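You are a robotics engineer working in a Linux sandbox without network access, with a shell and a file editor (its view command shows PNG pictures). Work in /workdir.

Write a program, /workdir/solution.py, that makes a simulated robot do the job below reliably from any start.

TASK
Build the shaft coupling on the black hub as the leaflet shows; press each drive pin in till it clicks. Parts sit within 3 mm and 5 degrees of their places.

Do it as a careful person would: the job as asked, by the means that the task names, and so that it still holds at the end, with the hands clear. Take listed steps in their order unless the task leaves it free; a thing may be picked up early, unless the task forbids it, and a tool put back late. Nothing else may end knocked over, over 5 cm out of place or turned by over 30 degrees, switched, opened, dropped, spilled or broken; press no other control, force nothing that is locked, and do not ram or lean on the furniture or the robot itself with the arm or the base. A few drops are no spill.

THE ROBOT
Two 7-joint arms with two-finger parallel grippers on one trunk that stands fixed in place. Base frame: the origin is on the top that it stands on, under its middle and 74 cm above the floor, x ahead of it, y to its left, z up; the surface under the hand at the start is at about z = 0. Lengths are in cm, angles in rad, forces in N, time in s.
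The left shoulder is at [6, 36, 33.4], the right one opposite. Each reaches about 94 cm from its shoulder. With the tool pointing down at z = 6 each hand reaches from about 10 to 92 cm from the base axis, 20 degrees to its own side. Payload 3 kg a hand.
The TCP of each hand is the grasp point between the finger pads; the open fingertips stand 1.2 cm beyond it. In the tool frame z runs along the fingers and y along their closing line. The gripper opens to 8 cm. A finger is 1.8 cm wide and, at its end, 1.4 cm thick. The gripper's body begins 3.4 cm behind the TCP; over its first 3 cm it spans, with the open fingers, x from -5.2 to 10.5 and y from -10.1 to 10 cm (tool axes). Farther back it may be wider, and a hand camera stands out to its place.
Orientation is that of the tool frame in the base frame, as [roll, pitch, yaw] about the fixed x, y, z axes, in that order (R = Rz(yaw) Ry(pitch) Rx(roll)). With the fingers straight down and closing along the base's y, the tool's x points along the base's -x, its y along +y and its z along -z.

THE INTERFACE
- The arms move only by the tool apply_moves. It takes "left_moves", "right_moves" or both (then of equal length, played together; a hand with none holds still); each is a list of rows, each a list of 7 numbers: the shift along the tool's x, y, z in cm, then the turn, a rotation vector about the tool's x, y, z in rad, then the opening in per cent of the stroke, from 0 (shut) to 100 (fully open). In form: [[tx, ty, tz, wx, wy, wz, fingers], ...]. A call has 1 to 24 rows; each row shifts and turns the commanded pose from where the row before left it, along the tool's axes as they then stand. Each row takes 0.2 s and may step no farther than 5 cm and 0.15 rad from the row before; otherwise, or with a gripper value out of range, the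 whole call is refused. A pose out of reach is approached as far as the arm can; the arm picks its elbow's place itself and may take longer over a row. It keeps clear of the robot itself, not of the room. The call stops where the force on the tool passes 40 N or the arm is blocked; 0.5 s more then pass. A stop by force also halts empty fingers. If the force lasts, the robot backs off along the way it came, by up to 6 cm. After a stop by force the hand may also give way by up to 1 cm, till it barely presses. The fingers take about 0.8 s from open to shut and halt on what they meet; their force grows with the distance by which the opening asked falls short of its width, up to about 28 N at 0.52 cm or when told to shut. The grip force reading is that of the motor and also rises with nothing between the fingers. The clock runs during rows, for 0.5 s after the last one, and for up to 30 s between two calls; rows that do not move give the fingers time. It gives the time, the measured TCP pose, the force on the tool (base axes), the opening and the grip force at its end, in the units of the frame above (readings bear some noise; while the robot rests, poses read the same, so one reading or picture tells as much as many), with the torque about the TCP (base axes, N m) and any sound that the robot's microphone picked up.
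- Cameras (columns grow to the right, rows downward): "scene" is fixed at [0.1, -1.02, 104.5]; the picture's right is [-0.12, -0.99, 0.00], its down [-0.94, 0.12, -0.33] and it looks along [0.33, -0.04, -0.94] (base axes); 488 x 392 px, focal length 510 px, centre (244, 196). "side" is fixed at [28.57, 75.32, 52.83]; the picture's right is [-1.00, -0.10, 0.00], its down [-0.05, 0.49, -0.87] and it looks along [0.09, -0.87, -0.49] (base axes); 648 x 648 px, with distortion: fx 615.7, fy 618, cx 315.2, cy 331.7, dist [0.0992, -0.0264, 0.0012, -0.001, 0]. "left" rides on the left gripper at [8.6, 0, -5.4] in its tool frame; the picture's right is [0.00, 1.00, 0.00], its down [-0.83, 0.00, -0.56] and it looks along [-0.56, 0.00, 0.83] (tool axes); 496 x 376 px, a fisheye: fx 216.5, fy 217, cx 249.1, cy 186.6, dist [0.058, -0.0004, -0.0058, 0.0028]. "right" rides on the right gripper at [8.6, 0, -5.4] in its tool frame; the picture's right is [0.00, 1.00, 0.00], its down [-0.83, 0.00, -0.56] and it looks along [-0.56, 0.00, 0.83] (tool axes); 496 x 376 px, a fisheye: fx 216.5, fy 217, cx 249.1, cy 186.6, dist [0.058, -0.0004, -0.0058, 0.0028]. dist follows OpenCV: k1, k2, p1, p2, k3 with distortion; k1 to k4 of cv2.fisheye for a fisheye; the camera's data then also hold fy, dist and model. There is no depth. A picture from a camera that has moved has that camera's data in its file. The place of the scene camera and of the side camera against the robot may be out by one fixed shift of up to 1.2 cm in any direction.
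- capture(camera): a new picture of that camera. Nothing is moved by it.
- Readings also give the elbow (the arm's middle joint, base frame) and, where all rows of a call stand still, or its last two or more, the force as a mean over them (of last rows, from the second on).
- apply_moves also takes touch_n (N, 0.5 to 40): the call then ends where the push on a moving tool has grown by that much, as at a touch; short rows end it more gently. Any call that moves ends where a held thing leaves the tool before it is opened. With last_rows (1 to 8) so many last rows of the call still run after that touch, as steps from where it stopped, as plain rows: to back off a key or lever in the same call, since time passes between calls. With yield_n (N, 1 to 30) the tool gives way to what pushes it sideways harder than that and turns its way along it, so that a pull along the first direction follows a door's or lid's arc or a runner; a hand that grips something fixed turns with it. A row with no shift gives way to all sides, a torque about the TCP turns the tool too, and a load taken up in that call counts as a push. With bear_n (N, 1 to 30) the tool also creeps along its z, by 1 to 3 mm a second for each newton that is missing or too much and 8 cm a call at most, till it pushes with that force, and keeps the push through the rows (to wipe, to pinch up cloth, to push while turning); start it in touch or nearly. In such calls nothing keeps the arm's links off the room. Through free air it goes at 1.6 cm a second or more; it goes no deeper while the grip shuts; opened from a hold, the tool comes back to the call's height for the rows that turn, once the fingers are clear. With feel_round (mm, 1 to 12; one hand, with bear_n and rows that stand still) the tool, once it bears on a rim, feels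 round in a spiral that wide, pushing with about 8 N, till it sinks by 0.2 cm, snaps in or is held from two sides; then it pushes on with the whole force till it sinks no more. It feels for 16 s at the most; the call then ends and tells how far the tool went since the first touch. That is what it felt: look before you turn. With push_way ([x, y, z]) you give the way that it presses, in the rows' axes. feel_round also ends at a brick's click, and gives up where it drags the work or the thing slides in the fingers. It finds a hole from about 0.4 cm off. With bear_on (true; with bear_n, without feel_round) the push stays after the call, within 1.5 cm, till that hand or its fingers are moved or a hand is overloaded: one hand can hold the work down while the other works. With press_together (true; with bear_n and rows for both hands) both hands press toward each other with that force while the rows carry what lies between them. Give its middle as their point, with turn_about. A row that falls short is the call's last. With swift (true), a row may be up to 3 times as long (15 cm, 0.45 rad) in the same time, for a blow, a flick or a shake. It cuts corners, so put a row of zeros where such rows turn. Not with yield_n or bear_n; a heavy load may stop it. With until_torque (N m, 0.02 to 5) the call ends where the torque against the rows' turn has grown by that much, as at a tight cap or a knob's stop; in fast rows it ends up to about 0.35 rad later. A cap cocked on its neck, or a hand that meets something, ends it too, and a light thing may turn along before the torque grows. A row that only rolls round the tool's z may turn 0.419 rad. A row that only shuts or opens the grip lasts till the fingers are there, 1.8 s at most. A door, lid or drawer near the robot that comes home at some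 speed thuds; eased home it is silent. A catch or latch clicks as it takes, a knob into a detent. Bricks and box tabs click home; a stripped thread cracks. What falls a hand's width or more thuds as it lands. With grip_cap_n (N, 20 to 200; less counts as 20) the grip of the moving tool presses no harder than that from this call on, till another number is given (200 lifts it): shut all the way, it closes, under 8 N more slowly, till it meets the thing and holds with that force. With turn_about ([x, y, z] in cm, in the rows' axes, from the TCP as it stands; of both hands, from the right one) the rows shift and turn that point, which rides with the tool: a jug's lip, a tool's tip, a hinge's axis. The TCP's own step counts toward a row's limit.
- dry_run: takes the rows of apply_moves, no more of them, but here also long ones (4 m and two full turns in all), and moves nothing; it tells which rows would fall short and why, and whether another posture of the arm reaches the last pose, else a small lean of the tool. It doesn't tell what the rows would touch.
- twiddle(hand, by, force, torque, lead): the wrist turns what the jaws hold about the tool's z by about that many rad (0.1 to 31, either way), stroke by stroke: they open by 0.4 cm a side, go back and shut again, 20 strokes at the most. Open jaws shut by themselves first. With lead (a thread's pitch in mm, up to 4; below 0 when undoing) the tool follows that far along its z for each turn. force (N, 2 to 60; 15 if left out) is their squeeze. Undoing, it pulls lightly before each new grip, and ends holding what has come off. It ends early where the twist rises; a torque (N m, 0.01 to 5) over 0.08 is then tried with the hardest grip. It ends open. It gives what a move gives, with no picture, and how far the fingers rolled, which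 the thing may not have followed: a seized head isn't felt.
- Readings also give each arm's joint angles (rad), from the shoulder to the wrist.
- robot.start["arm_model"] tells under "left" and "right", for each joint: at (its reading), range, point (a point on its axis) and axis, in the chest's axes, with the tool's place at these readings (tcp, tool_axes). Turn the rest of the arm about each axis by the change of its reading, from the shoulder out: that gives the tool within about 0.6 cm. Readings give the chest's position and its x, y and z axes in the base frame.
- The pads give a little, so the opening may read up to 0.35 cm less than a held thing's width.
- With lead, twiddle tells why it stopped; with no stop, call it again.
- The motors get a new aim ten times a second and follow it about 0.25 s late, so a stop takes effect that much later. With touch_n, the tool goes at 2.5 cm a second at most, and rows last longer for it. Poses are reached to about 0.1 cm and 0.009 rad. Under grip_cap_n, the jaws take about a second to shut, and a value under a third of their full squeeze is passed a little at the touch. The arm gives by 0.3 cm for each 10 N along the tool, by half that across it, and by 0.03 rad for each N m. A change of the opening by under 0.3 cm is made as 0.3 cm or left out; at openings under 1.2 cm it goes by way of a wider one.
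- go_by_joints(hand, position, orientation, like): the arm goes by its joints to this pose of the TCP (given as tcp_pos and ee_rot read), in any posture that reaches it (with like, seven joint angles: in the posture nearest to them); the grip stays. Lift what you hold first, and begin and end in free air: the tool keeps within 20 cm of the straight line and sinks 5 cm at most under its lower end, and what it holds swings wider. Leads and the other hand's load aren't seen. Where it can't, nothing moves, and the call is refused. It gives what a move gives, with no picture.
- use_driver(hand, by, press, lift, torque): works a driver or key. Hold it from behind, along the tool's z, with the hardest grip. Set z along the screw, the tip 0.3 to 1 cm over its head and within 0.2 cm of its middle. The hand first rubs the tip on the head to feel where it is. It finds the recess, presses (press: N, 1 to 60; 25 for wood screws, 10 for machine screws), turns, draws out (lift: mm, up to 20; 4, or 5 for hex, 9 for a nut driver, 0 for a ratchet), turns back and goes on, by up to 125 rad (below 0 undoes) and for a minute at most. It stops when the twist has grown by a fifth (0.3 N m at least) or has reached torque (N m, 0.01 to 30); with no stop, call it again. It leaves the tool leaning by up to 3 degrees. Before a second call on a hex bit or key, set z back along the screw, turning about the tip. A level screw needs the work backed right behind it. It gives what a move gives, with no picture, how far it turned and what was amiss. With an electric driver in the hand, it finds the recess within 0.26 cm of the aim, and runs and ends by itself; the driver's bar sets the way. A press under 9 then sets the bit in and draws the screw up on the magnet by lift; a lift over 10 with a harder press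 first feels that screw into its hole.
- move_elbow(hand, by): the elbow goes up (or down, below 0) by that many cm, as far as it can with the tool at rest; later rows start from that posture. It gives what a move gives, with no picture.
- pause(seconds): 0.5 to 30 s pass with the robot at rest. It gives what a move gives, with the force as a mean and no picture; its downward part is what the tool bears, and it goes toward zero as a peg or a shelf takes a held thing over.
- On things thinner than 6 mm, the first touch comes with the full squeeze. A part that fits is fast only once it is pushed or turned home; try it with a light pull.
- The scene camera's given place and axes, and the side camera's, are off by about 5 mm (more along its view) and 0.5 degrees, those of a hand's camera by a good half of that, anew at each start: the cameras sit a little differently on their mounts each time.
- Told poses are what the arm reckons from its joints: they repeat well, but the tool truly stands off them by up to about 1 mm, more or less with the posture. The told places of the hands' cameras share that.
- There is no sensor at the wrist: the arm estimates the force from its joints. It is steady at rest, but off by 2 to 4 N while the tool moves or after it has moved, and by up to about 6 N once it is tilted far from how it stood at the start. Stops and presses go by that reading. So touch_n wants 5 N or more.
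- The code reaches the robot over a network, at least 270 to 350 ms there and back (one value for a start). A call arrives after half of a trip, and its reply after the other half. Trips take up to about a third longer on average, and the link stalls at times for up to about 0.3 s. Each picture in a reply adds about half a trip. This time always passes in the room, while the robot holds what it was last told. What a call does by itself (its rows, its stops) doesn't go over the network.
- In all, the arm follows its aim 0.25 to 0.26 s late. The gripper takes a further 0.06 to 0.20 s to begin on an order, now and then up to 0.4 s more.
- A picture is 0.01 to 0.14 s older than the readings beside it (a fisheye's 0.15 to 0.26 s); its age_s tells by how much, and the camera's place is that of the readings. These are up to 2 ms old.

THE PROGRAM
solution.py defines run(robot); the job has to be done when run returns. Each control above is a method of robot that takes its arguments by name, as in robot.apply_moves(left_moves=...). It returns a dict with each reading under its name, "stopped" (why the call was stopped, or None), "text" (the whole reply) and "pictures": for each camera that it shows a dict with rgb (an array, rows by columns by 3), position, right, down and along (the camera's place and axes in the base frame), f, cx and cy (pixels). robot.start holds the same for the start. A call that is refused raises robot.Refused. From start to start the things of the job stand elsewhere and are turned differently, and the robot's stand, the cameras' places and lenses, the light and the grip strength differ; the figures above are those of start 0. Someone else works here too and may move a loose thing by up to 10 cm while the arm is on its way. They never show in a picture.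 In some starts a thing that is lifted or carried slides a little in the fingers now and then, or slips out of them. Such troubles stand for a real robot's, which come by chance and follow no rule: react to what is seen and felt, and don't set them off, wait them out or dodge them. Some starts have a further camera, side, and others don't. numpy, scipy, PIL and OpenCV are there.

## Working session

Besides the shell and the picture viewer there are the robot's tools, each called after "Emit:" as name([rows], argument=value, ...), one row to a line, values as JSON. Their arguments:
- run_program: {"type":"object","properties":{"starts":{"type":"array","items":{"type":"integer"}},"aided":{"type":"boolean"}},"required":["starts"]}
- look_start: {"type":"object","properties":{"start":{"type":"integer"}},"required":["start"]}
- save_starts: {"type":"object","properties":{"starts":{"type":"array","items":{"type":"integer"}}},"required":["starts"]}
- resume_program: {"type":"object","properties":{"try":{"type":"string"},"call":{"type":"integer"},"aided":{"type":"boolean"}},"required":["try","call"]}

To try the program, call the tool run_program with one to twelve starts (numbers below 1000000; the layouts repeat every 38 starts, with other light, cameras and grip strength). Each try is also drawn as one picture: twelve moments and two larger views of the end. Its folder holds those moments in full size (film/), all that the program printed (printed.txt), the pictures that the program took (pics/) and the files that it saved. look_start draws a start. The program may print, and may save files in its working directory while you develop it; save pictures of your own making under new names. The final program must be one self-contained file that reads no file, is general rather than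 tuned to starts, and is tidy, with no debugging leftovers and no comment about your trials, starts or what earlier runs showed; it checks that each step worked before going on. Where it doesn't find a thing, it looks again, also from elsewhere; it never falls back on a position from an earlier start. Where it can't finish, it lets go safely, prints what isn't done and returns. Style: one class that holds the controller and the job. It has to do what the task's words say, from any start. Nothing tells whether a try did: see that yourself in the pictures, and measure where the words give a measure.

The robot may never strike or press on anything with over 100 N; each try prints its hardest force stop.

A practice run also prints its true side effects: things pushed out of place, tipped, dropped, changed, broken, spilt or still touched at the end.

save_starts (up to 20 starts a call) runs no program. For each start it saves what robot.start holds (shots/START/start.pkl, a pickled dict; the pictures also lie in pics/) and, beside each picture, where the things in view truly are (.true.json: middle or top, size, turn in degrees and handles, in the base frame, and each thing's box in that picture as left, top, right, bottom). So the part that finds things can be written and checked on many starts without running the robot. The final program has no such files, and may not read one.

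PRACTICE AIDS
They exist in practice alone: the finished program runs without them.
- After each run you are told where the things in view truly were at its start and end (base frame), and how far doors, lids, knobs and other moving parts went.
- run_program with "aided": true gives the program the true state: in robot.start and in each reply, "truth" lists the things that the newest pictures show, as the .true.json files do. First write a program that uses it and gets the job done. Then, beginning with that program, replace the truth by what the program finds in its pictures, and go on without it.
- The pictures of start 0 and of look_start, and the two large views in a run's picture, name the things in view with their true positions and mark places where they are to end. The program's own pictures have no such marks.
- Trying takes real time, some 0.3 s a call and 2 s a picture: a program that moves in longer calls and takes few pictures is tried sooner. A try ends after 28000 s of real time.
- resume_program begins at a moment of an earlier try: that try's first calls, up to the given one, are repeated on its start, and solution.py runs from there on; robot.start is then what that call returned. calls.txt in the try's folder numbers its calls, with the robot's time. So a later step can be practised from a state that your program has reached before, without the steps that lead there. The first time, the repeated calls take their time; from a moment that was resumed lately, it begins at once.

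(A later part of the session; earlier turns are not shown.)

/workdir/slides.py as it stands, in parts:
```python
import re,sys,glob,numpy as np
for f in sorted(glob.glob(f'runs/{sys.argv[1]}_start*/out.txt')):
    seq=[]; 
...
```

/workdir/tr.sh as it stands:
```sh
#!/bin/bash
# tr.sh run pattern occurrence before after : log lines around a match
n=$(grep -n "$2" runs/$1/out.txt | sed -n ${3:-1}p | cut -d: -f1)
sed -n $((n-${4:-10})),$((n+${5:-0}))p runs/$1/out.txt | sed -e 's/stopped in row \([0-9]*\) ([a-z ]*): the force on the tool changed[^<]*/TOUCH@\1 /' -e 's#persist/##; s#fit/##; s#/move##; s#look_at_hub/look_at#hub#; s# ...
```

Emit:
run_program(starts=[100,101,102,103,104,105,106,107,108,109,110,111])

```text
start 100: the program ran to its end; ended at 1539 s after 699 calls; force stops 0; side effects: none; picture: runs/024_start100/film.png
truly, at the start (base frame, cm): driving hub middle [32.1, 11.4, 2.7], turned -90.0 degrees; brass collar middle [41.0, 22.3, 0.4], turned 4.0 degrees; rubber buffer middle [18.7, -0.1, 1.0], turned 4.0 degrees; brass collar middle [43.7, 32.7, 0.4], turned -168.0 degrees; rubber buffer middle [51.9, -11.6, 1.0], turned -171.0 degrees; brass collar middle [15.1, 16.6, 0.4], turned -32.0 degrees; rubber buffer middle [13.5, -18.6, 1.0], turned -88.0 degrees; brass collar middle [49.9, 38.9, 0.4], turned 55.0 degrees; rubber buffer middle [28.4, -10.6, 1.0], turned -180.0 degrees; brass collar middle [28.9, 52.1, 0.4], turned 49.0 degrees; rubber buffer middle [39.6, -7.2, 1.0], turned 65.0 degrees; brass collar middle [63.3, 40.5, 0.4], turned 69.0 degrees; rubber buffer middle [26.9, 0.6, 1.0], turned -53.0 degrees; nylon spacer middle [46.4, 22.4, 0.5], turned -82.0 degrees; driven hub middle [48.1, 6.7, 2.3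], turned -86.0 degrees; drive pin middle [26.4, 41.6, 0.7], turned 16.0 degrees
truly, at the end (base frame, cm): driving hub middle [32.1, 11.3, 2.7], turned -89.0 degrees; brass collar middle [36.2, 9.0, 4.2], turned 96.0 degrees; rubber buffer middle [36.1, 13.7, 5.6], turned 16.0 degrees; brass collar middle [36.1, 13.8, 4.2], turned -153.0 degrees; rubber buffer middle [28.0, 8.9, 5.6], turned 76.0 degrees; brass collar middle [28.0, 13.6, 4.2], turned -78.0 degrees; rubber buffer middle [32.2, 6.7, 5.6], turned 0.0 degrees; brass collar middle [32.0, 16.1, 4.2], turned 116.0 degrees; rubber buffer middle [28.0, 13.6, 5.6], turned 16.0 degrees; brass collar middle [28.1, 8.9, 4.2], turned -174.0 degrees; rubber buffer middle [32.0, 16.0, 5.6], turned 128.0 degrees; brass collar middle [32.2, 6.6, 4.2], turned -160.0 degrees; rubber buffer middle [36.2, 9.1, 5.6], turned -106.0 degrees; nylon spacer middle [32.1, 11.3, 4.3], turned 159.0 degrees; driven hub middle [32.1, 11.3, 7.0], turned 31.0 degrees; drive pin middle [28.0, 13.6, 4.6], turned 133.0 degrees
The coupling is built.

start 101: the program ran to its end; ended at 1308 s after 618 calls; force stops 0; side effects: none; picture: runs/024_start101/film.png
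truly, at the start (base frame, cm): driving hub middle [24.6, -10.6, 2.7], turned -61.0 degrees; brass collar middle [30.6, 3.3, 0.4], turned 173.0 degrees; rubber buffer middle [33.6, -24.1, 1.0], turned 151.0 degrees; brass collar middle [59.9, 20.6, 0.4], turned -163.0 degrees; rubber buffer middle [18.5, -26.1, 1.0], turned 42.0 degrees; brass collar middle [25.9, 18.1, 0.4], turned 66.0 degrees; rubber buffer middle [41.5, -27.6, 1.0], turned -144.0 degrees; brass collar middle [41.6, 4.9, 0.4], turned 137.0 degrees; rubber buffer middle [37.6, -2.2, 1.0], turned -11.0 degrees; brass collar middle [19.9, 6.2, 0.4], turned 68.0 degrees; rubber buffer middle [49.6, -27.5, 1.0], turned 34.0 degrees; brass collar middle [22.6, 25.3, 0.4], turned 94.0 degrees; rubber buffer middle [29.4, -30.6, 1.0], turned 100.0 degrees; nylon spacer middle [50.2, -3.3, 0.5], turned 159.0 degrees; driven hub middle [30.2, -41.0, 2.3], turned 1.0 degrees; drive pin middle [52.0, -10.2, 0.7], turned 60.0 degrees
truly, at the end (base frame, cm): driving hub middle [24.6, -10.7, 2.7], turned -62.0 degrees; brass collar middle [29.3, -10.8, 4.2], turned -74.0 degrees; rubber buffer middle [27.0, -6.7, 5.6], turned -60.0 degrees; brass collar middle [19.9, -10.5, 4.2], turned 61.0 degrees; rubber buffer middle [26.8, -14.8, 5.6], turned -49.0 degrees; brass collar middle [22.1, -14.6, 4.2], turned -161.0 degrees; rubber buffer middle [19.9, -10.5, 5.6], turned -77.0 degrees; brass collar middle [22.4, -6.5, 4.2], turned 91.0 degrees; rubber buffer middle [29.3, -10.8, 5.6], turned 165.0 degrees; brass collar middle [27.1, -6.7, 4.2], turned 66.0 degrees; rubber buffer middle [22.1, -14.6, 5.6], turned -78.0 degrees; brass collar middle [26.8, -14.8, 4.2], turned 77.0 degrees; rubber buffer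 middle [22.4, -6.5, 5.6], turned -17.0 degrees; nylon spacer middle [24.6, -10.7, 4.3], turned 142.0 degrees; driven hub middle [24.6, -10.6, 7.0], turned -3.0 degrees; drive pin middle [26.8, -14.8, 4.6], turned -86.0 degrees
The coupling is built.

start 102: the program ran to its end; ended at 1298 s after 599 calls; force stops 1, the hardest at 42 N; side effects: none; picture: runs/024_start102/film.png
truly, at the start (base frame, cm): driving hub middle [35.5, -10.3, 2.7], turned 2.0 degrees; brass collar middle [20.1, 12.8, 0.4], turned 136.0 degrees; rubber buffer middle [21.1, -20.2, 1.0], turned -143.0 degrees; brass collar middle [15.2, 14.2, 0.4], turned 35.0 degrees; rubber buffer middle [39.0, 0.1, 1.0], turned 44.0 degrees; brass collar middle [47.8, 5.7, 0.4], turned -180.0 degrees; rubber buffer middle [19.2, -8.4, 1.0], turned 26.0 degrees; brass collar middle [48.9, -2.8, 0.4], turned -174.0 degrees; rubber buffer middle [40.8, 7.2, 1.0], turned -70.0 degrees; brass collar middle [45.9, 9.8, 0.4], turned 90.0 degrees; rubber buffer middle [19.9, 0.3, 1.0], turned -17.0 degrees; brass collar middle [46.8, -19.1, 0.4], turned -165.0 degrees; rubber buffer middle [18.3, -26.2, 1.0], turned -109.0 degrees; nylon spacer middle [38.1, -22.6, 0.5], turned 121.0 degrees; driven hub middle [44.4, -36.4, 2.3], turned -171.0 degrees; drive pin middle [36.0, 30.8, 0.7], turned 25.0 degrees
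truly, at the end (base frame, cm): driving hub middle [35.6, -10.3, 2.7], turned 2.0 degrees; brass collar middle [33.4, -14.4, 4.2], turned -162.0 degrees; rubber buffer middle [33.1, -6.3, 5.6], turned -126.0 degrees; brass collar middle [38.1, -14.3, 4.2], turned -163.0 degrees; rubber buffer middle [40.2, -10.1, 5.6], turned -162.0 degrees; brass collar middle [33.0, -6.3, 4.2], turned 152.0 degrees; rubber buffer middle [37.7, -6.1, 5.6], turned 107.0 degrees; brass collar middle [37.8, -6.1, 4.2], turned -100.0 degrees; rubber buffer middle [30.9, -10.5, 5.6], turned 156.0 degrees; brass collar middle [30.9, -10.5, 4.2], turned -162.0 degrees; rubber buffer middle [33.4, -14.5, 5.6], turned 90.0 degrees; brass collar middle [40.2, -10.1, 4.2], turned 61.0 degrees; rubber buffer middle [38.1, -14.3, 5.6], turned -45.0 degrees; nylon spacer middle [35.5, -10.3, 4.3], turned -27.0 degrees; driven hub middle [35.6, -10.3, 7.0], turned 2.0 degrees; drive pin middle [33.1, -6.3, 4.6], turned 143.0 degrees
The coupling is built.

start 103: the program ran to its end; ended at 1543 s after 751 calls; force stops 1, the hardest at 40 N; side effects: none; picture: runs/024_start103/film.png
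truly, at the start (base frame, cm): driving hub middle [26.2, 6.6, 2.7], turned -93.0 degrees; brass collar middle [49.3, 31.6, 0.4], turned -109.0 degrees; rubber buffer middle [26.4, -7.2, 1.0], turned -20.0 degrees; brass collar middle [43.3, 32.8, 0.4], turned -104.0 degrees; rubber buffer middle [11.0, -13.3, 1.0], turned -142.0 degrees; brass collar middle [21.9, 19.8, 0.4], turned 0.0 degrees; rubber buffer middle [21.9, -17.2, 1.0], turned -55.0 degrees; brass collar middle [46.7, -0.4, 0.4], turned 162.0 degrees; rubber buffer middle [32.3, -8.7, 1.0], turned 29.0 degrees; brass collar middle [40.1, 22.4, 0.4], turned -117.0 degrees; rubber buffer middle [48.1, -9.2, 1.0], turned -165.0 degrees; brass collar middle [48.0, 26.1, 0.4], turned 40.0 degrees; rubber buffer middle [25.2, -28.5, 1.0], turned 102.0 degrees; nylon spacer middle [39.7, -3.6, 0.5], turned 55.0 degrees; driven hub middle [40.9, -19.7, 2.3], turned 95.0 degrees; drive pin middle [22.8, 23.6, 0.7], turned -173.0 degrees
truly, at the end (base frame, cm): driving hub middle [26.2, 6.5, 2.7], turned -95.0 degrees; brass collar middle [30.0, 3.8, 4.2], turned -69.0 degrees; rubber buffer middle [30.4, 8.5, 5.6], turned -114.0 degrees; brass collar middle [25.8, 1.9, 4.2], turned -124.0 degrees; rubber buffer middle [21.9, 4.5, 5.6], turned -60.0 degrees; brass collar middle [30.4, 8.5, 4.2], turned -123.0 degrees; rubber buffer middle [22.3, 9.2, 5.6], turned -93.0 degrees; brass collar middle [22.3, 9.2, 4.2], turned -52.0 degrees; rubber buffer middle [26.5, 11.1, 5.6], turned 54.0 degrees; brass collar middle [26.5, 11.2, 4.2], turned 118.0 degrees; rubber buffer middle [25.8, 1.9, 5.6], turned 129.0 degrees; brass collar middle [21.9, 4.5, 4.2], turned -130.0 degrees; rubber buffer middle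 [30.0, 3.9, 5.6], turned 145.0 degrees; nylon spacer middle [26.2, 6.5, 4.3], turned 45.0 degrees; driven hub middle [26.1, 6.5, 7.0], turned -35.0 degrees; drive pin middle [30.0, 3.8, 4.6], turned -2.0 degrees
Trouble: the right hand has not got hold of the pin
Trouble: the pin does not go home
Trouble: the pin slipped out of the right hand
Trouble: the left arm does not get to [10. -8. 11.]
Trouble: the left arm does not get to [ 8. -9. 11.]
Trouble: the buffer slipped out of the left hand
The coupling is built.

start 104: the program ran to its end; ended at 1629 s after 797 calls; force stops 1, the hardest at 40 N; side effects: none; picture: runs/024_start104/film.png
truly, at the start (base frame, cm): driving hub middle [18.7, 5.4, 2.7], turned -63.0 degrees; brass collar middle [6.4, 18.4, 0.4], turned -154.0 degrees; rubber buffer middle [17.7, -9.0, 1.0], turned -169.0 degrees; brass collar middle [40.2, 8.0, 0.4], turned 62.0 degrees; rubber buffer middle [10.5, -13.1, 1.0], turned 58.0 degrees; brass collar middle [44.5, 35.2, 0.4], turned 107.0 degrees; rubber buffer middle [17.4, -23.6, 1.0], turned 6.0 degrees; brass collar middle [44.9, 29.5, 0.4], turned 18.0 degrees; rubber buffer middle [18.7, -30.8, 1.0], turned -117.0 degrees; brass collar middle [16.7, 34.3, 0.4], turned 68.0 degrees; rubber buffer middle [17.3, -18.0, 1.0], turned -63.0 degrees; brass collar middle [40.5, 0.5, 0.4], turned -179.0 degrees; rubber buffer middle [12.1, -22.4, 1.0], turned 16.0 degrees; nylon spacer middle [33.1, 9.8, 0.5], turned 112.0 degrees; driven hub middle [34.8, -22.7, 2.3], turned -97.0 degrees; drive pin middle [34.3, 29.3, 0.7], turned 73.0 degrees
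truly, at the end (base frame, cm): driving hub middle [21.5, 5.1, 2.7], turned -67.0 degrees; brass collar middle [18.7, 1.4, 4.2], turned -17.0 degrees; rubber buffer middle [26.2, 4.6, 5.6], turned 155.0 degrees; brass collar middle [26.2, 4.6, 4.2], turned 70.0 degrees; rubber buffer middle [24.3, 8.9, 5.6], turned -175.0 degrees; brass collar middle [16.9, 5.7, 4.2], turned -35.0 degrees; rubber buffer middle [16.8, 5.7, 5.6], turned 9.0 degrees; brass collar middle [19.7, 9.5, 4.2], turned 39.0 degrees; rubber buffer middle [23.4, 0.8, 5.6], turned -166.0 degrees; brass collar middle [23.4, 0.8, 4.2], turned 100.0 degrees; rubber buffer middle [19.7, 9.5, 5.6], turned 99.0 degrees; brass collar middle [24.3, 8.9, 4.2], turned -115.0 degrees; rubber buffer middle [18.7, 1.4, 5.6], turned -37.0 degrees; nylon spacer middle [21.5, 5.1, 4.3], turned 176.0 degrees; driven hub middle [21.5, 5.2, 7.0], turned -7.0 degrees; drive pin middle [18.7, 1.3, 4.6], turned -135.0 degrees
Trouble: the pin slipped out of the right hand
Trouble: the collar slipped out of the right hand
Trouble: the buffer slipped out of the left hand
Trouble: the left arm does not get to [ 8. -9. 11.]
Trouble: the left arm does not get to [ 9. -8. 11.]
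The coupling is built.

start 105: the program ran to its end; ended at 1256 s after 596 calls; force stops 0; side effects: none; picture: runs/024_start105/film.png
truly, at the start (base frame, cm): driving hub middle [31.8, 2.9, 2.7], turned -87.0 degrees; brass collar middle [52.5, 24.6, 0.4], turned -123.0 degrees; rubber buffer middle [28.4, -20.4, 1.0], turned -159.0 degrees; brass collar middle [21.2, -3.3, 0.4], turned 59.0 degrees; rubber buffer middle [29.7, -33.4, 1.0], turned -84.0 degrees; brass collar middle [42.2, 3.6, 0.4], turned -65.0 degrees; rubber buffer middle [15.4, -7.3, 1.0], turned 121.0 degrees; brass collar middle [23.4, 15.6, 0.4], turned -70.0 degrees; rubber buffer middle [25.6, -13.2, 1.0], turned 21.0 degrees; brass collar middle [51.4, -2.4, 0.4], turned 89.0 degrees; rubber buffer middle [14.8, -23.2, 1.0], turned -77.0 degrees; brass collar middle [42.1, -7.0, 0.4], turned 36.0 degrees; rubber buffer middle [13.7, -12.8, 1.0], turned 59.0 degrees; nylon spacer middle [50.3, 13.1, 0.5], turned 171.0 degrees; driven hub middle [45.9, -19.6, 2.3], turned -72.0 degrees; drive pin middle [37.6, 41.0, 0.7], turned 88.0 degrees
truly, at the end (base frame, cm): driving hub middle [31.9, 2.7, 2.7], turned -90.0 degrees; brass collar middle [31.9, -2.0, 4.2], turned 163.0 degrees; rubber buffer middle [31.9, 7.5, 5.6], turned -17.0 degrees; brass collar middle [36.0, 5.1, 4.2], turned 89.0 degrees; rubber buffer middle [27.8, 0.4, 5.6], turned 46.0 degrees; brass collar middle [35.9, 0.4, 4.2], turned 55.0 degrees; rubber buffer middle [35.9, 5.1, 5.6], turned -30.0 degrees; brass collar middle [27.8, 5.1, 4.2], turned -85.0 degrees; rubber buffer middle [35.9, 0.4, 5.6], turned 46.0 degrees; brass collar middle [27.8, 0.4, 4.2], turned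 -62.0 degrees; rubber buffer middle [31.8, -1.9, 5.6], turned 39.0 degrees; brass collar middle [31.8, 7.4, 4.2], turned 7.0 degrees; rubber buffer middle [27.8, 5.1, 5.6], turned -121.0 degrees; nylon spacer middle [31.9, 2.8, 4.3], turned 157.0 degrees; driven hub middle [31.9, 2.8, 7.0], turned 30.0 degrees; drive pin middle [31.9, 7.4, 4.6], turned 84.0 degrees
The coupling is built.

start 106: the program ran to its end; ended at 1340 s after 676 calls; force stops 0; side effects: none; picture: runs/024_start106/film.png
truly, at the start (base frame, cm): driving hub middle [34.7, 0.7, 2.7], turned -95.0 degrees; brass collar middle [52.8, 18.1, 0.4], turned -23.0 degrees; rubber buffer middle [14.3, -6.5, 1.0], turned -14.0 degrees; brass collar middle [19.3, 27.1, 0.4], turned -126.0 degrees; rubber buffer middle [28.8, -17.3, 1.0], turned -43.0 degrees; brass collar middle [19.5, 9.5, 0.4], turned 101.0 degrees; rubber buffer middle [21.1, -2.8, 1.0], turned 176.0 degrees; brass collar middle [26.4, 36.9, 0.4], turned -76.0 degrees; rubber buffer middle [49.7, 5.9, 1.0], turned 130.0 degrees; brass collar middle [50.7, -2.5, 0.4], turned -9.0 degrees; rubber buffer middle [51.1, -7.4, 1.0], turned -31.0 degrees; brass collar middle [27.3, 11.5, 0.4], turned 111.0 degrees; rubber buffer middle [19.3, -23.9, 1.0], turned 18.0 degrees; nylon spacer middle [45.9, 19.2, 0.5], turned 53.0 degrees; driven hub middle [42.2, -31.3, 2.3], turned -89.0 degrees; drive pin middle [44.7, 27.5, 0.7], turned 56.0 degrees
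truly, at the end (base frame, cm): driving hub middle [34.7, 0.8, 2.7], turned -95.0 degrees; brass collar middle [30.4, -1.2, 4.2], turned -177.0 degrees; rubber buffer middle [34.3, -3.9, 5.6], turned 160.0 degrees; brass collar middle [34.3, -3.9, 4.2], turned -88.0 degrees; rubber buffer middle [30.4, -1.3, 5.6], turned 41.0 degrees; brass collar middle [30.8, 3.5, 4.2], turned 40.0 degrees; rubber buffer middle [38.9, 2.7, 5.6], turned -168.0 degrees; brass collar middle [38.5, -1.9, 4.2], turned -19.0 degrees; rubber buffer middle [35.0, 5.4, 5.6], turned -79.0 degrees; brass collar middle [35.0, 5.5, 4.2], turned 102.0 degrees; rubber buffer middle [30.8, 3.4, 5.6], turned 145.0 degrees; brass collar middle [38.9, 2.8, 4.2], turned 162.0 degrees; rubber buffer middle [38.5, -1.9, 5.6], turned 55.0 degrees; nylon spacer middle [34.7, 0.7, 4.3], turned -117.0 degrees; driven hub middle [34.6, 0.7, 7.0], turned 25.0 degrees; drive pin middle [30.8, 3.4, 4.6], turned 147.0 degrees
Trouble: the right arm does not get to [12. 18.  7.]
Trouble: the collar slipped out of the right hand
Trouble: the left hand has not got hold of the collar
The coupling is built.

start 107: the program ran to its end; ended at 1307 s after 610 calls; force stops 1, the hardest at 42 N; side effects: none; picture: runs/024_start107/film.png
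truly, at the start (base frame, cm): driving hub middle [28.4, -3.2, 2.7], turned -96.0 degrees; brass collar middle [23.3, 11.0, 0.4], turned 95.0 degrees; rubber buffer middle [39.7, -8.5, 1.0], turned 55.0 degrees; brass collar middle [48.2, -4.1, 0.4], turned -33.0 degrees; rubber buffer middle [45.7, -17.2, 1.0], turned -149.0 degrees; brass collar middle [51.8, 24.7, 0.4], turned -45.0 degrees; rubber buffer middle [40.4, -20.4, 1.0], turned 41.0 degrees; brass collar middle [44.5, 26.1, 0.4], turned 132.0 degrees; rubber buffer middle [28.9, -19.0, 1.0], turned 52.0 degrees; brass collar middle [16.1, 18.6, 0.4], turned -34.0 degrees; rubber buffer middle [13.8, -21.2, 1.0], turned -64.0 degrees; brass collar middle [10.0, -0.4, 0.4], turned 64.0 degrees; rubber buffer middle [36.0, -14.6, 1.0], turned -90.0 degrees; nylon spacer middle [14.7, -7.6, 0.5], turned 164.0 degrees; driven hub middle [42.9, -38.4, 2.3], turned 50.0 degrees; drive pin middle [26.6, 8.1, 0.7], turned 23.0 degrees
truly, at the end (base frame, cm): driving hub middle [28.3, -3.2, 2.7], turned -95.0 degrees; brass collar middle [32.6, -1.2, 4.2], turned -112.0 degrees; rubber buffer middle [32.5, -1.2, 5.6], turned -80.0 degrees; brass collar middle [28.7, 1.5, 4.2], turned 53.0 degrees; rubber buffer middle [27.9, -7.8, 5.6], turned 146.0 degrees; brass collar middle [24.1, -5.2, 4.2], turned 175.0 degrees; rubber buffer middle [24.1, -5.2, 5.6], turned 107.0 degrees; brass collar middle [24.5, -0.5, 4.2], turned -100.0 degrees; rubber buffer middle [24.5, -0.5, 5.6], turned -82.0 degrees; brass collar middle [32.2, -5.9, 4.2], turned 39.0 degrees; rubber buffer middle [32.2, -5.8, 5.6], turned 85.0 degrees; brass collar middle [28.0, -7.9, 4.2], turned 55.0 degrees; rubber buffer middle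 [28.7, 1.5, 5.6], turned -139.0 degrees; nylon spacer middle [28.3, -3.2, 4.3], turned 174.0 degrees; driven hub middle [28.3, -3.1, 7.0], turned -95.0 degrees; drive pin middle [32.6, -1.2, 4.6], turned 172.0 degrees
The coupling is built.

start 108: the program ran to its end; ended at 1257 s after 629 calls; force stops 0; side effects: none; picture: runs/024_start108/film.png
truly, at the start (base frame, cm): driving hub middle [32.8, 0.1, 2.7], turned -90.0 degrees; brass collar middle [21.5, 29.0, 0.4], turned -81.0 degrees; rubber buffer middle [21.2, 11.4, 1.0], turned -109.0 degrees; brass collar middle [29.4, 22.5, 0.4], turned 178.0 degrees; rubber buffer middle [25.0, -14.3, 1.0], turned -101.0 degrees; brass collar middle [25.0, 18.7, 0.4], turned -95.0 degrees; rubber buffer middle [30.3, -27.7, 1.0], turned -116.0 degrees; brass collar middle [63.7, 32.7, 0.4], turned 134.0 degrees; rubber buffer middle [22.1, -23.7, 1.0], turned -139.0 degrees; brass collar middle [52.5, 30.0, 0.4], turned 70.0 degrees; rubber buffer middle [35.9, 12.0, 1.0], turned 54.0 degrees; brass collar middle [48.3, -1.3, 0.4], turned -163.0 degrees; rubber buffer middle [17.8, 1.6, 1.0], turned 104.0 degrees; nylon spacer middle [50.4, -30.3, 0.5], turned -62.0 degrees; driven hub middle [48.3, -12.2, 2.3], turned -87.0 degrees; drive pin middle [52.0, 21.5, 0.7], turned 173.0 degrees
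truly, at the end (base frame, cm): driving hub middle [32.7, 0.1, 2.7], turned -89.0 degrees; brass collar middle [32.8, -4.6, 4.2], turned -138.0 degrees; rubber buffer middle [32.6, 4.8, 5.6], turned -93.0 degrees; brass collar middle [32.6, 4.8, 4.2], turned 89.0 degrees; rubber buffer middle [28.6, 2.4, 5.6], turned 74.0 degrees; brass collar middle [36.8, 2.5, 4.2], turned -76.0 degrees; rubber buffer middle [28.6, -2.3, 5.6], turned 166.0 degrees; brass collar middle [28.6, -2.3, 4.2], turned 90.0 degrees; rubber buffer middle [32.7, -4.6, 5.6], turned 180.0 degrees; brass collar middle [28.6, 2.4, 4.2], turned -153.0 degrees; rubber buffer middle [36.8, -2.2, 5.6], turned 102.0 degrees; brass collar middle [36.8, -2.2, 4.2], turned -133.0 degrees; rubber buffer middle [36.7, 2.5, 5.6], turned -179.0 degrees; nylon spacer middle [32.7, 0.1, 4.3], turned -1.0 degrees; driven hub middle [32.7, 0.1, 7.0], turned 151.0 degrees; drive pin middle [36.7, 2.5, 4.6], turned 32.0 degrees
Trouble: the pin slipped out of the left hand
Trouble: the buffer slipped out of the left hand
Trouble: the buffer slipped out of the left hand
The coupling is built.

start 109: the program ran to its end; ended at 1261 s after 608 calls; force stops 0; side effects: none; picture: runs/024_start109/film.png
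truly, at the start (base frame, cm): driving hub middle [32.9, -0.4, 2.7], turned -179.0 degrees; brass collar middle [45.4, 27.0, 0.4], turned -11.0 degrees; rubber buffer middle [27.8, -31.1, 1.0], turned 69.0 degrees; brass collar middle [36.6, 40.4, 0.4], turned 70.0 degrees; rubber buffer middle [35.2, 10.1, 1.0], turned 33.0 degrees; brass collar middle [51.6, 14.3, 0.4], turned -86.0 degrees; rubber buffer middle [47.5, -3.3, 1.0], turned 56.0 degrees; brass collar middle [47.0, 17.6, 0.4], turned -26.0 degrees; rubber buffer middle [41.2, 17.6, 1.0], turned 50.0 degrees; brass collar middle [28.9, 37.5, 0.4], turned 25.0 degrees; rubber buffer middle [27.5, -13.6, 1.0], turned -49.0 degrees; brass collar middle [43.7, -8.7, 0.4], turned -65.0 degrees; rubber buffer middle [19.1, -25.2, 1.0], turned 42.0 degrees; nylon spacer middle [17.7, 17.0, 0.5], turned 137.0 degrees; driven hub middle [44.3, -21.6, 2.3], turned -81.0 degrees; drive pin middle [51.9, 30.0, 0.7], turned 113.0 degrees
truly, at the end (base frame, cm): driving hub middle [32.9, -0.4, 2.7], turned -180.0 degrees; brass collar middle [28.2, -0.5, 4.2], turned 155.0 degrees; rubber buffer middle [30.6, -4.5, 5.6], turned -128.0 degrees; brass collar middle [35.3, -4.5, 4.2], turned 109.0 degrees; rubber buffer middle [37.6, -0.4, 5.6], turned 166.0 degrees; brass collar middle [30.5, 3.6, 4.2], turned 15.0 degrees; rubber buffer middle [30.5, 3.7, 5.6], turned 16.0 degrees; brass collar middle [35.2, 3.7, 4.2], turned -134.0 degrees; rubber buffer middle [28.2, -0.5, 5.6], turned 96.0 degrees; brass collar middle [30.6, -4.5, 4.2], turned 73.0 degrees; rubber buffer middle [35.2, 3.7, 5.6], turned -67.0 degrees; brass collar middle [37.6, -0.4, 4.2], turned 145.0 degrees; rubber buffer middle [35.3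, -4.6, 5.6], turned 165.0 degrees; nylon spacer middle [32.9, -0.4, 4.3], turned -60.0 degrees; driven hub middle [32.9, -0.5, 7.0], turned 120.0 degrees; drive pin middle [30.6, -4.5, 4.6], turned 74.0 degrees
Trouble: the pin slipped out of the left hand
The coupling is built.

start 110: the program ran to its end; ended at 1595 s after 766 calls; force stops 0; side effects: none; picture: runs/024_start110/film.png
truly, at the start (base frame, cm): driving hub middle [25.0, 10.3, 2.7], turned -115.0 degrees; brass collar middle [59.7, 37.2, 0.4], turned 4.0 degrees; rubber buffer middle [17.0, -12.8, 1.0], turned -109.0 degrees; brass collar middle [45.6, 52.4, 0.4], turned -147.0 degrees; rubber buffer middle [39.0, 7.5, 1.0], turned 41.0 degrees; brass collar middle [17.9, 24.0, 0.4], turned -152.0 degrees; rubber buffer middle [15.1, -6.3, 1.0], turned -3.0 degrees; brass collar middle [22.5, 34.3, 0.4], turned -38.0 degrees; rubber buffer middle [41.0, 23.3, 1.0], turned 75.0 degrees; brass collar middle [22.9, 23.8, 0.4], turned 119.0 degrees; rubber buffer middle [47.8, 21.4, 1.0], turned -34.0 degrees; brass collar middle [38.2, 46.3, 0.4], turned -64.0 degrees; rubber buffer middle [39.4, -0.4, 1.0], turned -163.0 degrees; nylon spacer middle [51.0, 29.3, 0.5], turned -54.0 degrees; driven hub middle [45.8, -13.1, 2.3], turned 88.0 degrees; drive pin middle [24.2, 41.3, 0.7], turned 165.0 degrees
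truly, at the end (base frame, cm): driving hub middle [25.3, 9.7, 2.7], turned -112.0 degrees; brass collar middle [28.1, 6.0, 4.2], turned -95.0 degrees; rubber buffer middle [28.1, 6.0, 5.6], turned 128.0 degrees; brass collar middle [23.5, 5.4, 4.2], turned 56.0 degrees; rubber buffer middle [29.9, 10.3, 5.6], turned -153.0 degrees; brass collar middle [22.4, 13.5, 4.2], turned -25.0 degrees; rubber buffer middle [23.5, 5.4, 5.6], turned 90.0 degrees; brass collar middle [20.6, 9.1, 4.2], turned -94.0 degrees; rubber buffer middle [22.4, 13.4, 5.6], turned 66.0 degrees; brass collar middle [27.1, 14.1, 4.2], turned 126.0 degrees; rubber buffer middle [20.6, 9.1, 5.6], turned -38.0 degrees; brass collar middle [29.9, 10.3, 4.2], turned -41.0 degrees; rubber buffer middle [27.1, 14.0, 5.6], turned 113.0 degrees; nylon spacer middle [25.3, 9.7, 4.3], turned 128.0 degrees; driven hub middle [25.3, 9.7, 7.0], turned -52.0 degrees; drive pin middle [23.5, 5.4, 4.6], turned -87.0 degrees
Trouble: the pin slipped out of the right hand
Trouble: the left hand has not got hold of the pin
Trouble: the pin slipped out of the left hand
Trouble: the collar slipped out of the left hand
Trouble: the right hand has not got hold of the buffer
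Trouble: the left hand has not got hold of the buffer
The coupling is built.

start 111: the program ran to its end; ended at 1296 s after 603 calls; force stops 0; side effects: none; picture: runs/024_start111/film.png
truly, at the start (base frame, cm): driving hub middle [22.9, 0.2, 2.7], turned 161.0 degrees; brass collar middle [43.3, 25.7, 0.4], turned -63.0 degrees; rubber buffer middle [41.1, -8.9, 1.0], turned -31.0 degrees; brass collar middle [38.9, 16.3, 0.4], turned -16.0 degrees; rubber buffer middle [38.4, -36.1, 1.0], turned 64.0 degrees; brass collar middle [17.6, -13.9, 0.4], turned 42.0 degrees; rubber buffer middle [6.8, -19.0, 1.0], turned 122.0 degrees; brass collar middle [47.6, 15.6, 0.4], turned 103.0 degrees; rubber buffer middle [40.4, -1.2, 1.0], turned 31.0 degrees; brass collar middle [11.3, 25.2, 0.4], turned 125.0 degrees; rubber buffer middle [24.3, -24.8, 1.0], turned 10.0 degrees; brass collar middle [12.1, 20.0, 0.4], turned 175.0 degrees; rubber buffer middle [19.6, -29.7, 1.0], turned -151.0 degrees; nylon spacer middle [46.5, -0.3, 0.5], turned -91.0 degrees; driven hub middle [37.5, -20.3, 2.3], turned -87.0 degrees; drive pin middle [16.6, 13.9, 0.7], turned -101.0 degrees
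truly, at the end (base frame, cm): driving hub middle [23.1, 0.2, 2.7], turned 162.0 degrees; brass collar middle [18.6, 1.7, 4.2], turned 115.0 degrees; rubber buffer middle [26.5, 3.3, 5.6], turned -63.0 degrees; brass collar middle [26.5, 3.3, 4.2], turned 11.0 degrees; rubber buffer middle [18.6, 1.7, 5.6], turned 137.0 degrees; brass collar middle [27.5, -1.3, 4.2], turned 174.0 degrees; rubber buffer middle [19.6, -3.0, 5.6], turned -93.0 degrees; brass collar middle [22.1, 4.7, 4.2], turned -155.0 degrees; rubber buffer middle [27.5, -1.2, 5.6], turned -168.0 degrees; brass collar middle [24.1, -4.4, 4.2], turned -29.0 degrees; rubber buffer middle [22.0, 4.8, 5.6], turned -146.0 degrees; brass collar middle [19.6, -2.9, 4.2], turned 124.0 degrees; rubber buffer middle [24.0, -4.4, 5.6], turned 42.0 degrees; nylon spacer middle [23.1, 0.2, 4.3], turned -94.0 degrees; driven hub middle [23.1, 0.1, 7.0], turned 162.0 degrees; drive pin middle [27.5, -1.3, 4.6], turned -24.0 degrees
The coupling is built.
```

```bash
cd /workdir; cat > ends.py <<'E'
import cv2,glob,sys,numpy as np
ims=[]
for d in sorted(glob.glob(f'runs/{sys.argv[1]}_start*')):
    im=cv2.imread(sorted(glob.glob(d+'/film/*.png'))[-1]); h,w=im.shape[:2]
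    r=(im[...,2].astype(int)>1.6*im[...,1])&(im[...,2]>90); k=cv2.blur(r.astype(np.float32),(w//12,w//12))
    g=cv2.blur((im.min(2)>170).astype(np.float32),(w//16,w//16)); gr=cv2.blur(((im[...,1]>im[...,0]*1.08)&(im[...,1]>im[...,2]*1.08)).astype(np.float32),(w//4,w//4))
    y,x=np.unravel_index((k*(g+.05)*(gr>.45)).argmax(),k.shape); s=w//14
    c=cv2.copyMakeBorder(im,s,s,s,s,0)[y:y+2*s,x:x+2*s]
    t=np.hstack([cv2.resize(im,(int(220*w/h),220),interpolation=cv2.INTER_AREA)[:,:274],cv2.resize(c,(220,220),interpolation=cv2.INTER_CUBIC)])
    t=cv2.resize(t,(494,220)); cv2.putText(t,d.split('start')[1],(2,16),0,.6,(0,255,255),2); ims.append(t)
while len(ims)%3: ims.append(0*ims[0])
cv2.imwrite('v/a.png',np.vstack([np.hstack(ims[i:i+3]) for i in range(0,len(ims),3)]))
E
python3 ends.py 024
```

```text
(no output)
```

View /workdir/v/a.png

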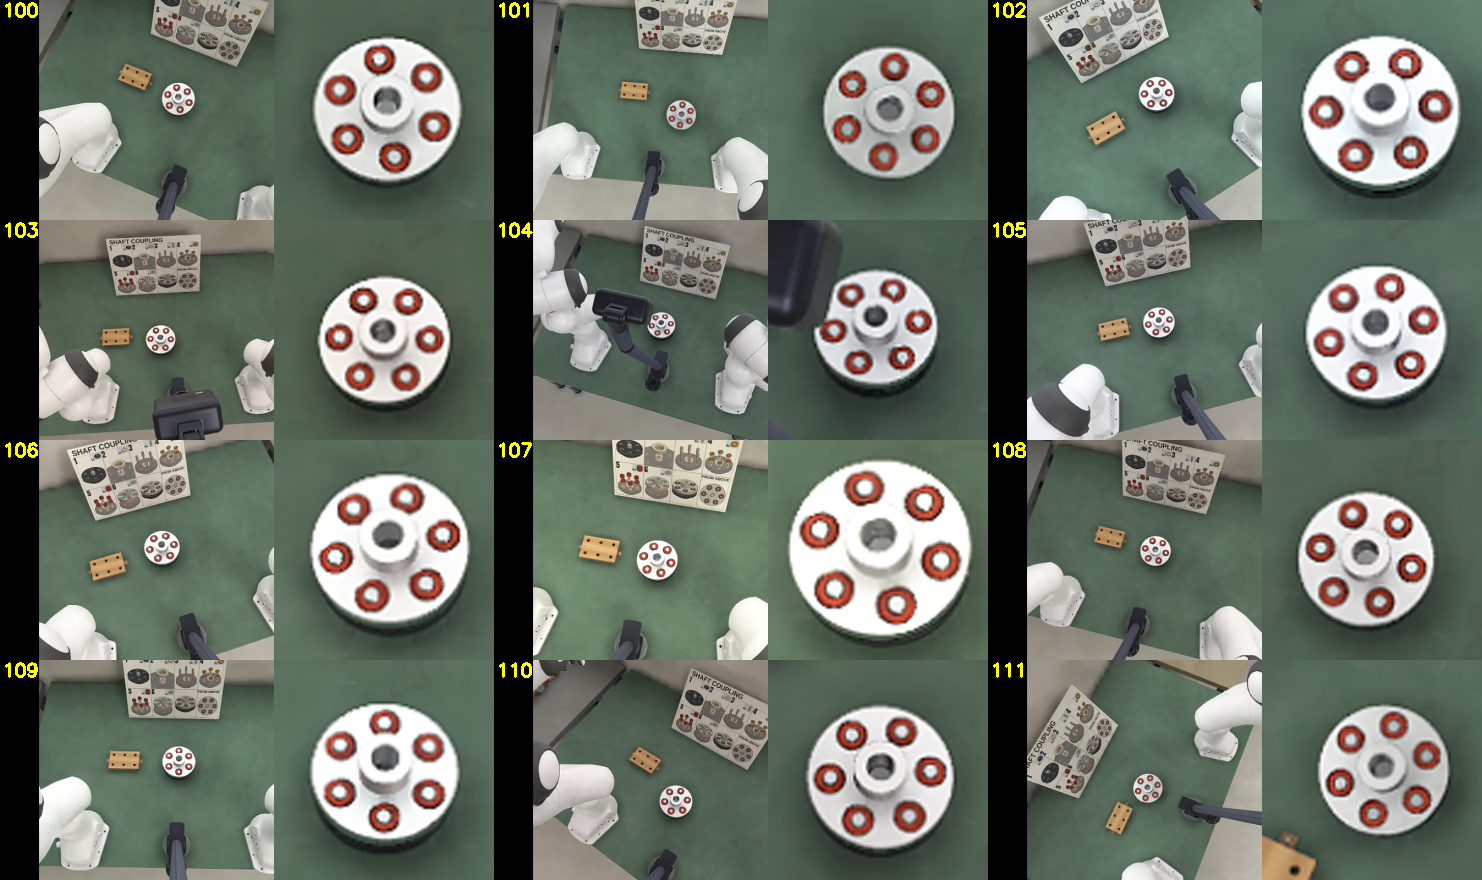

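```bash
cd /workdir && ./tr.sh 024_start103 "not got hold" 1 13 0 140 | grep -v PAUSE; ./tr.sh 024_start106 "not got hold" 1 13 0 140 | grep -v PAUSE;  for k in 1 2 3; do ./tr.sh 024_start110 "not got hold" $k 14 0 140 | grep -v PAUSE; done
```

```text
43 102.1 make_room/set_aside/pick/f r [40.42,25.59,9.48] F [-0.1,0.3,-0.3] w 6.0 0.1 
44 103.3 make_room/set_aside/pick/go r [35.84,25.46,6.87] F [0.0,-0.3,0.5] w 6.0 0.2 [ 1.1  0.8  0.   1.7 -0.   0.7  1.1] 
     m pin 1 [34.96 25.51] 4.44 rise -0.0 fit 0.77 
     m pin 2 [35.02 25.48] 4.435 rise -0.09 fit 0.73 
46 107.0 make_room/set_aside/pick/grip/lower r [35.84,25.54,1.96] F [-0.3,-1.3,0.1] w 6.0 0.0 
47 108.1 make_room/set_aside/pick/grip/lower r [35.86,25.51,1.41] F [0.5,-0.7,0.7] w 6.0 0.0 
48 109.5 make_room/set_aside/pick/grip/close_on/f r [35.86,25.5,1.39] F [0.4,-0.8,0.7] w 4.6 0.0 
49 111.0 make_room/set_aside/pick/grip/close_on/f r [35.91,25.52,1.42] F [1.8,0.4,1.2] w 4.03 1.0 
53 117.0 make_room/set_aside/pick/grip/close_on/release/f r [35.91,25.5,1.41] F [-0.3,-0.3,0.5] w 5.54 0.1 
TROUBLE the right hand has not got hold of the pin
418 870.0 fetch/pick/f l [39.48,-11.23,10.37] F [-0.2,1.6,0.4] w 3.87 0.1 
419 871.4 fetch/pick/go l [43.96,-13.92,6.9] F [0.5,2.5,-1.0] w 3.87 0.0 [ 0.9  0.6 -0.   1.9  0.   0.6 -2.8] 
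     m collar 1 [ 44.   -13.96] 0.0 rise 0.0 fit 0.78 
     m collar 2 [ 43.94 -13.91] -0.0 rise -0.09 fit 0.77 
421 875.0 fetch/pick/grip/lower l [43.95,-13.89,1.96] F [-0.4,1.8,0.0] w 3.87 0.1 
422 876.2 fetch/pick/grip/lower l [43.97,-13.91,1.48] F [0.4,1.8,0.5] w 3.87 0.0 
423 877.8 fetch/pick/grip/close_on/f l [43.97,-13.9,1.46] F [0.4,1.9,0.5] w 0.0 32.9 
427 884.3 fetch/pick/grip/close_on/release/f l [43.97,-13.9,1.47] F [0.5,1.9,0.6] w 3.39 0.1 
TROUBLE the left hand has not got hold of the collar
78 180.6 fetch/pick/look_at/go l [37.4,19.08,9.46] F [-0.7,-0.4,0.1] w 7.99 0.0 [ 0.5  0.  -0.   2.9  0.   0.3 -3.3] 
80 183.3 fetch/pick/f l [37.4,19.08,9.45] F [-0.6,-0.3,0.1] w 2.87 0.1 
81 185.5 fetch/pick/go l [42.1,15.46,6.87] F [1.7,1.3,-1.1] w 2.87 0.1 [-0.2  0.3  0.6  2.6 -0.5  0.3 -3.1] 
     m pin 1 [42.   15.71] 5.373 rise -0.0 fit 0.85 
     m pin 2 [41.87 15.82] 5.372 rise 0.13 fit 0.95 
83 189.2 fetch/pick/grip/lower l [42.1,15.51,1.91] F [2.4,-0.8,-1.0] w 2.87 0.2 
84 190.4 fetch/pick/grip/lower l [42.09,15.51,1.42] F [2.0,-1.0,-0.3] w 2.87 0.1 
85 192.0 fetch/pick/grip/close_on/f l [42.09,15.52,1.43] F [2.1,-1.0,-0.3] w 0.0 31.0 
89 198.2 fetch/pick/grip/close_on/release/f l [42.09,15.52,1.42] F [2.1,-1.0,-0.2] w 2.41 0.1 
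TROUBLE the left hand has not got hold of the pin
627 1334.2 fetch/pick/f r [44.07,17.79,10.61] F [-1.6,0.9,0.6] w 4.12 0.1 
628 1335.6 fetch/pick/go r [47.7,21.53,7.16] F [-1.5,-1.9,-0.5] w 4.12 0.0 [ 0.9  0.8  0.   1.5 -0.   0.8 -3. ] 
     m buffer 1 [47.74 21.51] -0.0 rise -0.0 fit 0.96 
     m buffer 2 [47.64 21.43] -0.0 rise -0.14 fit 0.84 
630 1339.2 fetch/pick/grip/lower r [47.67,21.5,2.15] F [-0.8,-1.3,1.1] w 4.12 0.1 
631 1340.4 fetch/pick/grip/lower r [47.67,21.47,1.67] F [-0.6,0.3,0.1] w 4.12 0.0 
632 1341.8 fetch/pick/grip/close_on/f r [47.66,21.46,1.64] F [-0.5,0.3,0.1] w 2.74 0.1 
633 1343.8 fetch/pick/grip/close_on/f r [47.66,21.45,1.62] F [-0.8,0.4,0.4] w 1.88 28.7 stopped in row 2 (right hand): the held thing left t
634 1345.6 fetch/pick/grip/close_on r [47.67,21.45,1.63] F [-0.8,0.4,0.4] w 1.88 28.7 
638 1351.8 fetch/pick/grip/close_on/release/f r [47.66,21.45,1.62] F [-0.8,0.5,0.4] w 3.56 0.1 
TROUBLE the right hand has not got hold of the buffer
697 1466.3 fetch/pick/f l [22.09,-12.7,10.6] F [0.7,0.3,-0.5] w 4.12 0.1 
698 1467.5 fetch/pick/go l [16.96,-12.75,7.05] F [1.9,0.8,-1.4] w 4.12 0.1 [ 1.3  0.4  0.   2.4 -0.   0.4  1.4] 
     m buffer 1 [ 16.98 -12.72] 0.0 rise -0.0 fit 0.96 
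     m buffer 2 [ 17.01 -12.73] 0.0 rise -0.05 fit 0.92 
700 1471.0 fetch/pick/grip/lower l [16.98,-12.77,2.14] F [1.1,0.3,-0.8] w 4.12 0.1 
701 1472.2 fetch/pick/grip/lower l [16.95,-12.71,1.63] F [2.4,1.2,0.6] w 4.12 0.0 
702 1473.7 fetch/pick/grip/close_on/f l [16.95,-12.7,1.63] F [2.6,1.3,0.6] w 2.71 0.1 
703 1475.2 fetch/pick/grip/close_on/f l [16.95,-12.72,1.63] F [2.7,1.4,0.7] w 1.88 29.2 stopped in row 2 (left hand): the held thing left th
704 1477.0 fetch/pick/grip/close_on l [16.95,-12.72,1.63] F [2.6,1.3,0.9] w 1.88 28.8 
708 1483.2 fetch/pick/grip/close_on/release/f l [16.95,-12.71,1.63] F [2.4,1.4,0.8] w 3.56 0.2 
TROUBLE the left hand has not got hold of the buffer
```

```bash
cd /workdir && ls && cp -r src src_v5 && wc -l src/* && cat final.sh && cat build.sh
```

```text
base.py
base2.py
build.sh
cam.py
core.py
e1.py
e2.py
ed.py
ends.py
ev.sh
exp.py
exp_build.py
exp_drop.py
final.sh
fix3.npy
k0.py
kin.py
lay.py
layouts.pkl
meas.py
moved.py
off.py
p.py
pics
probe.pkl
proxy.py
racks.py
runs
sh.sh
shots
show.sh
slides.py
solution.py
src
src_v1
src_v2
src_v3
src_v4
st.py
start0
t.py
t2.py
tools.py
tr.sh
v
  188 src/a_head.py
  169 src/a_vision.py
  273 src/b_motion.py
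  199 src/c_see.py
  110 src/d_survey.py
  112 src/e_plan.py
  202 src/f_handle.py
  163 src/f_x_stray.py
  151 src/g_job.py
 1567 total
#!/bin/bash
# final.sh: the tidy solution.py, without the logging calls
cd /workdir; ./build.sh
grep -v 'self.robot.note(' core.py > solution.py
printf '\n\ndef run(robot):\n    CouplingBuilder(robot).build()\n' >> solution.py
python3 -c "import solution"
#!/bin/bash
# build.sh [extra files]: assemble solution.py from src/
cd /workdir
python3 - "$@" <<'PY'
import sys,glob
head=open('src/a_head.py').read(); i=head.index('\n\nclass CouplingBuilder')
s=head[:i]+open('src/a_vision.py').read()+head[i:]+''.join(open(f).read() for f in sorted(glob.glob('src/[b-y]_*.py')))
open('core.py','w').write(s)
for f in sys.argv[1:]: s+=open(f).read()
if len(sys.argv)>1: open('solution.py','w').write(s)
PY
```

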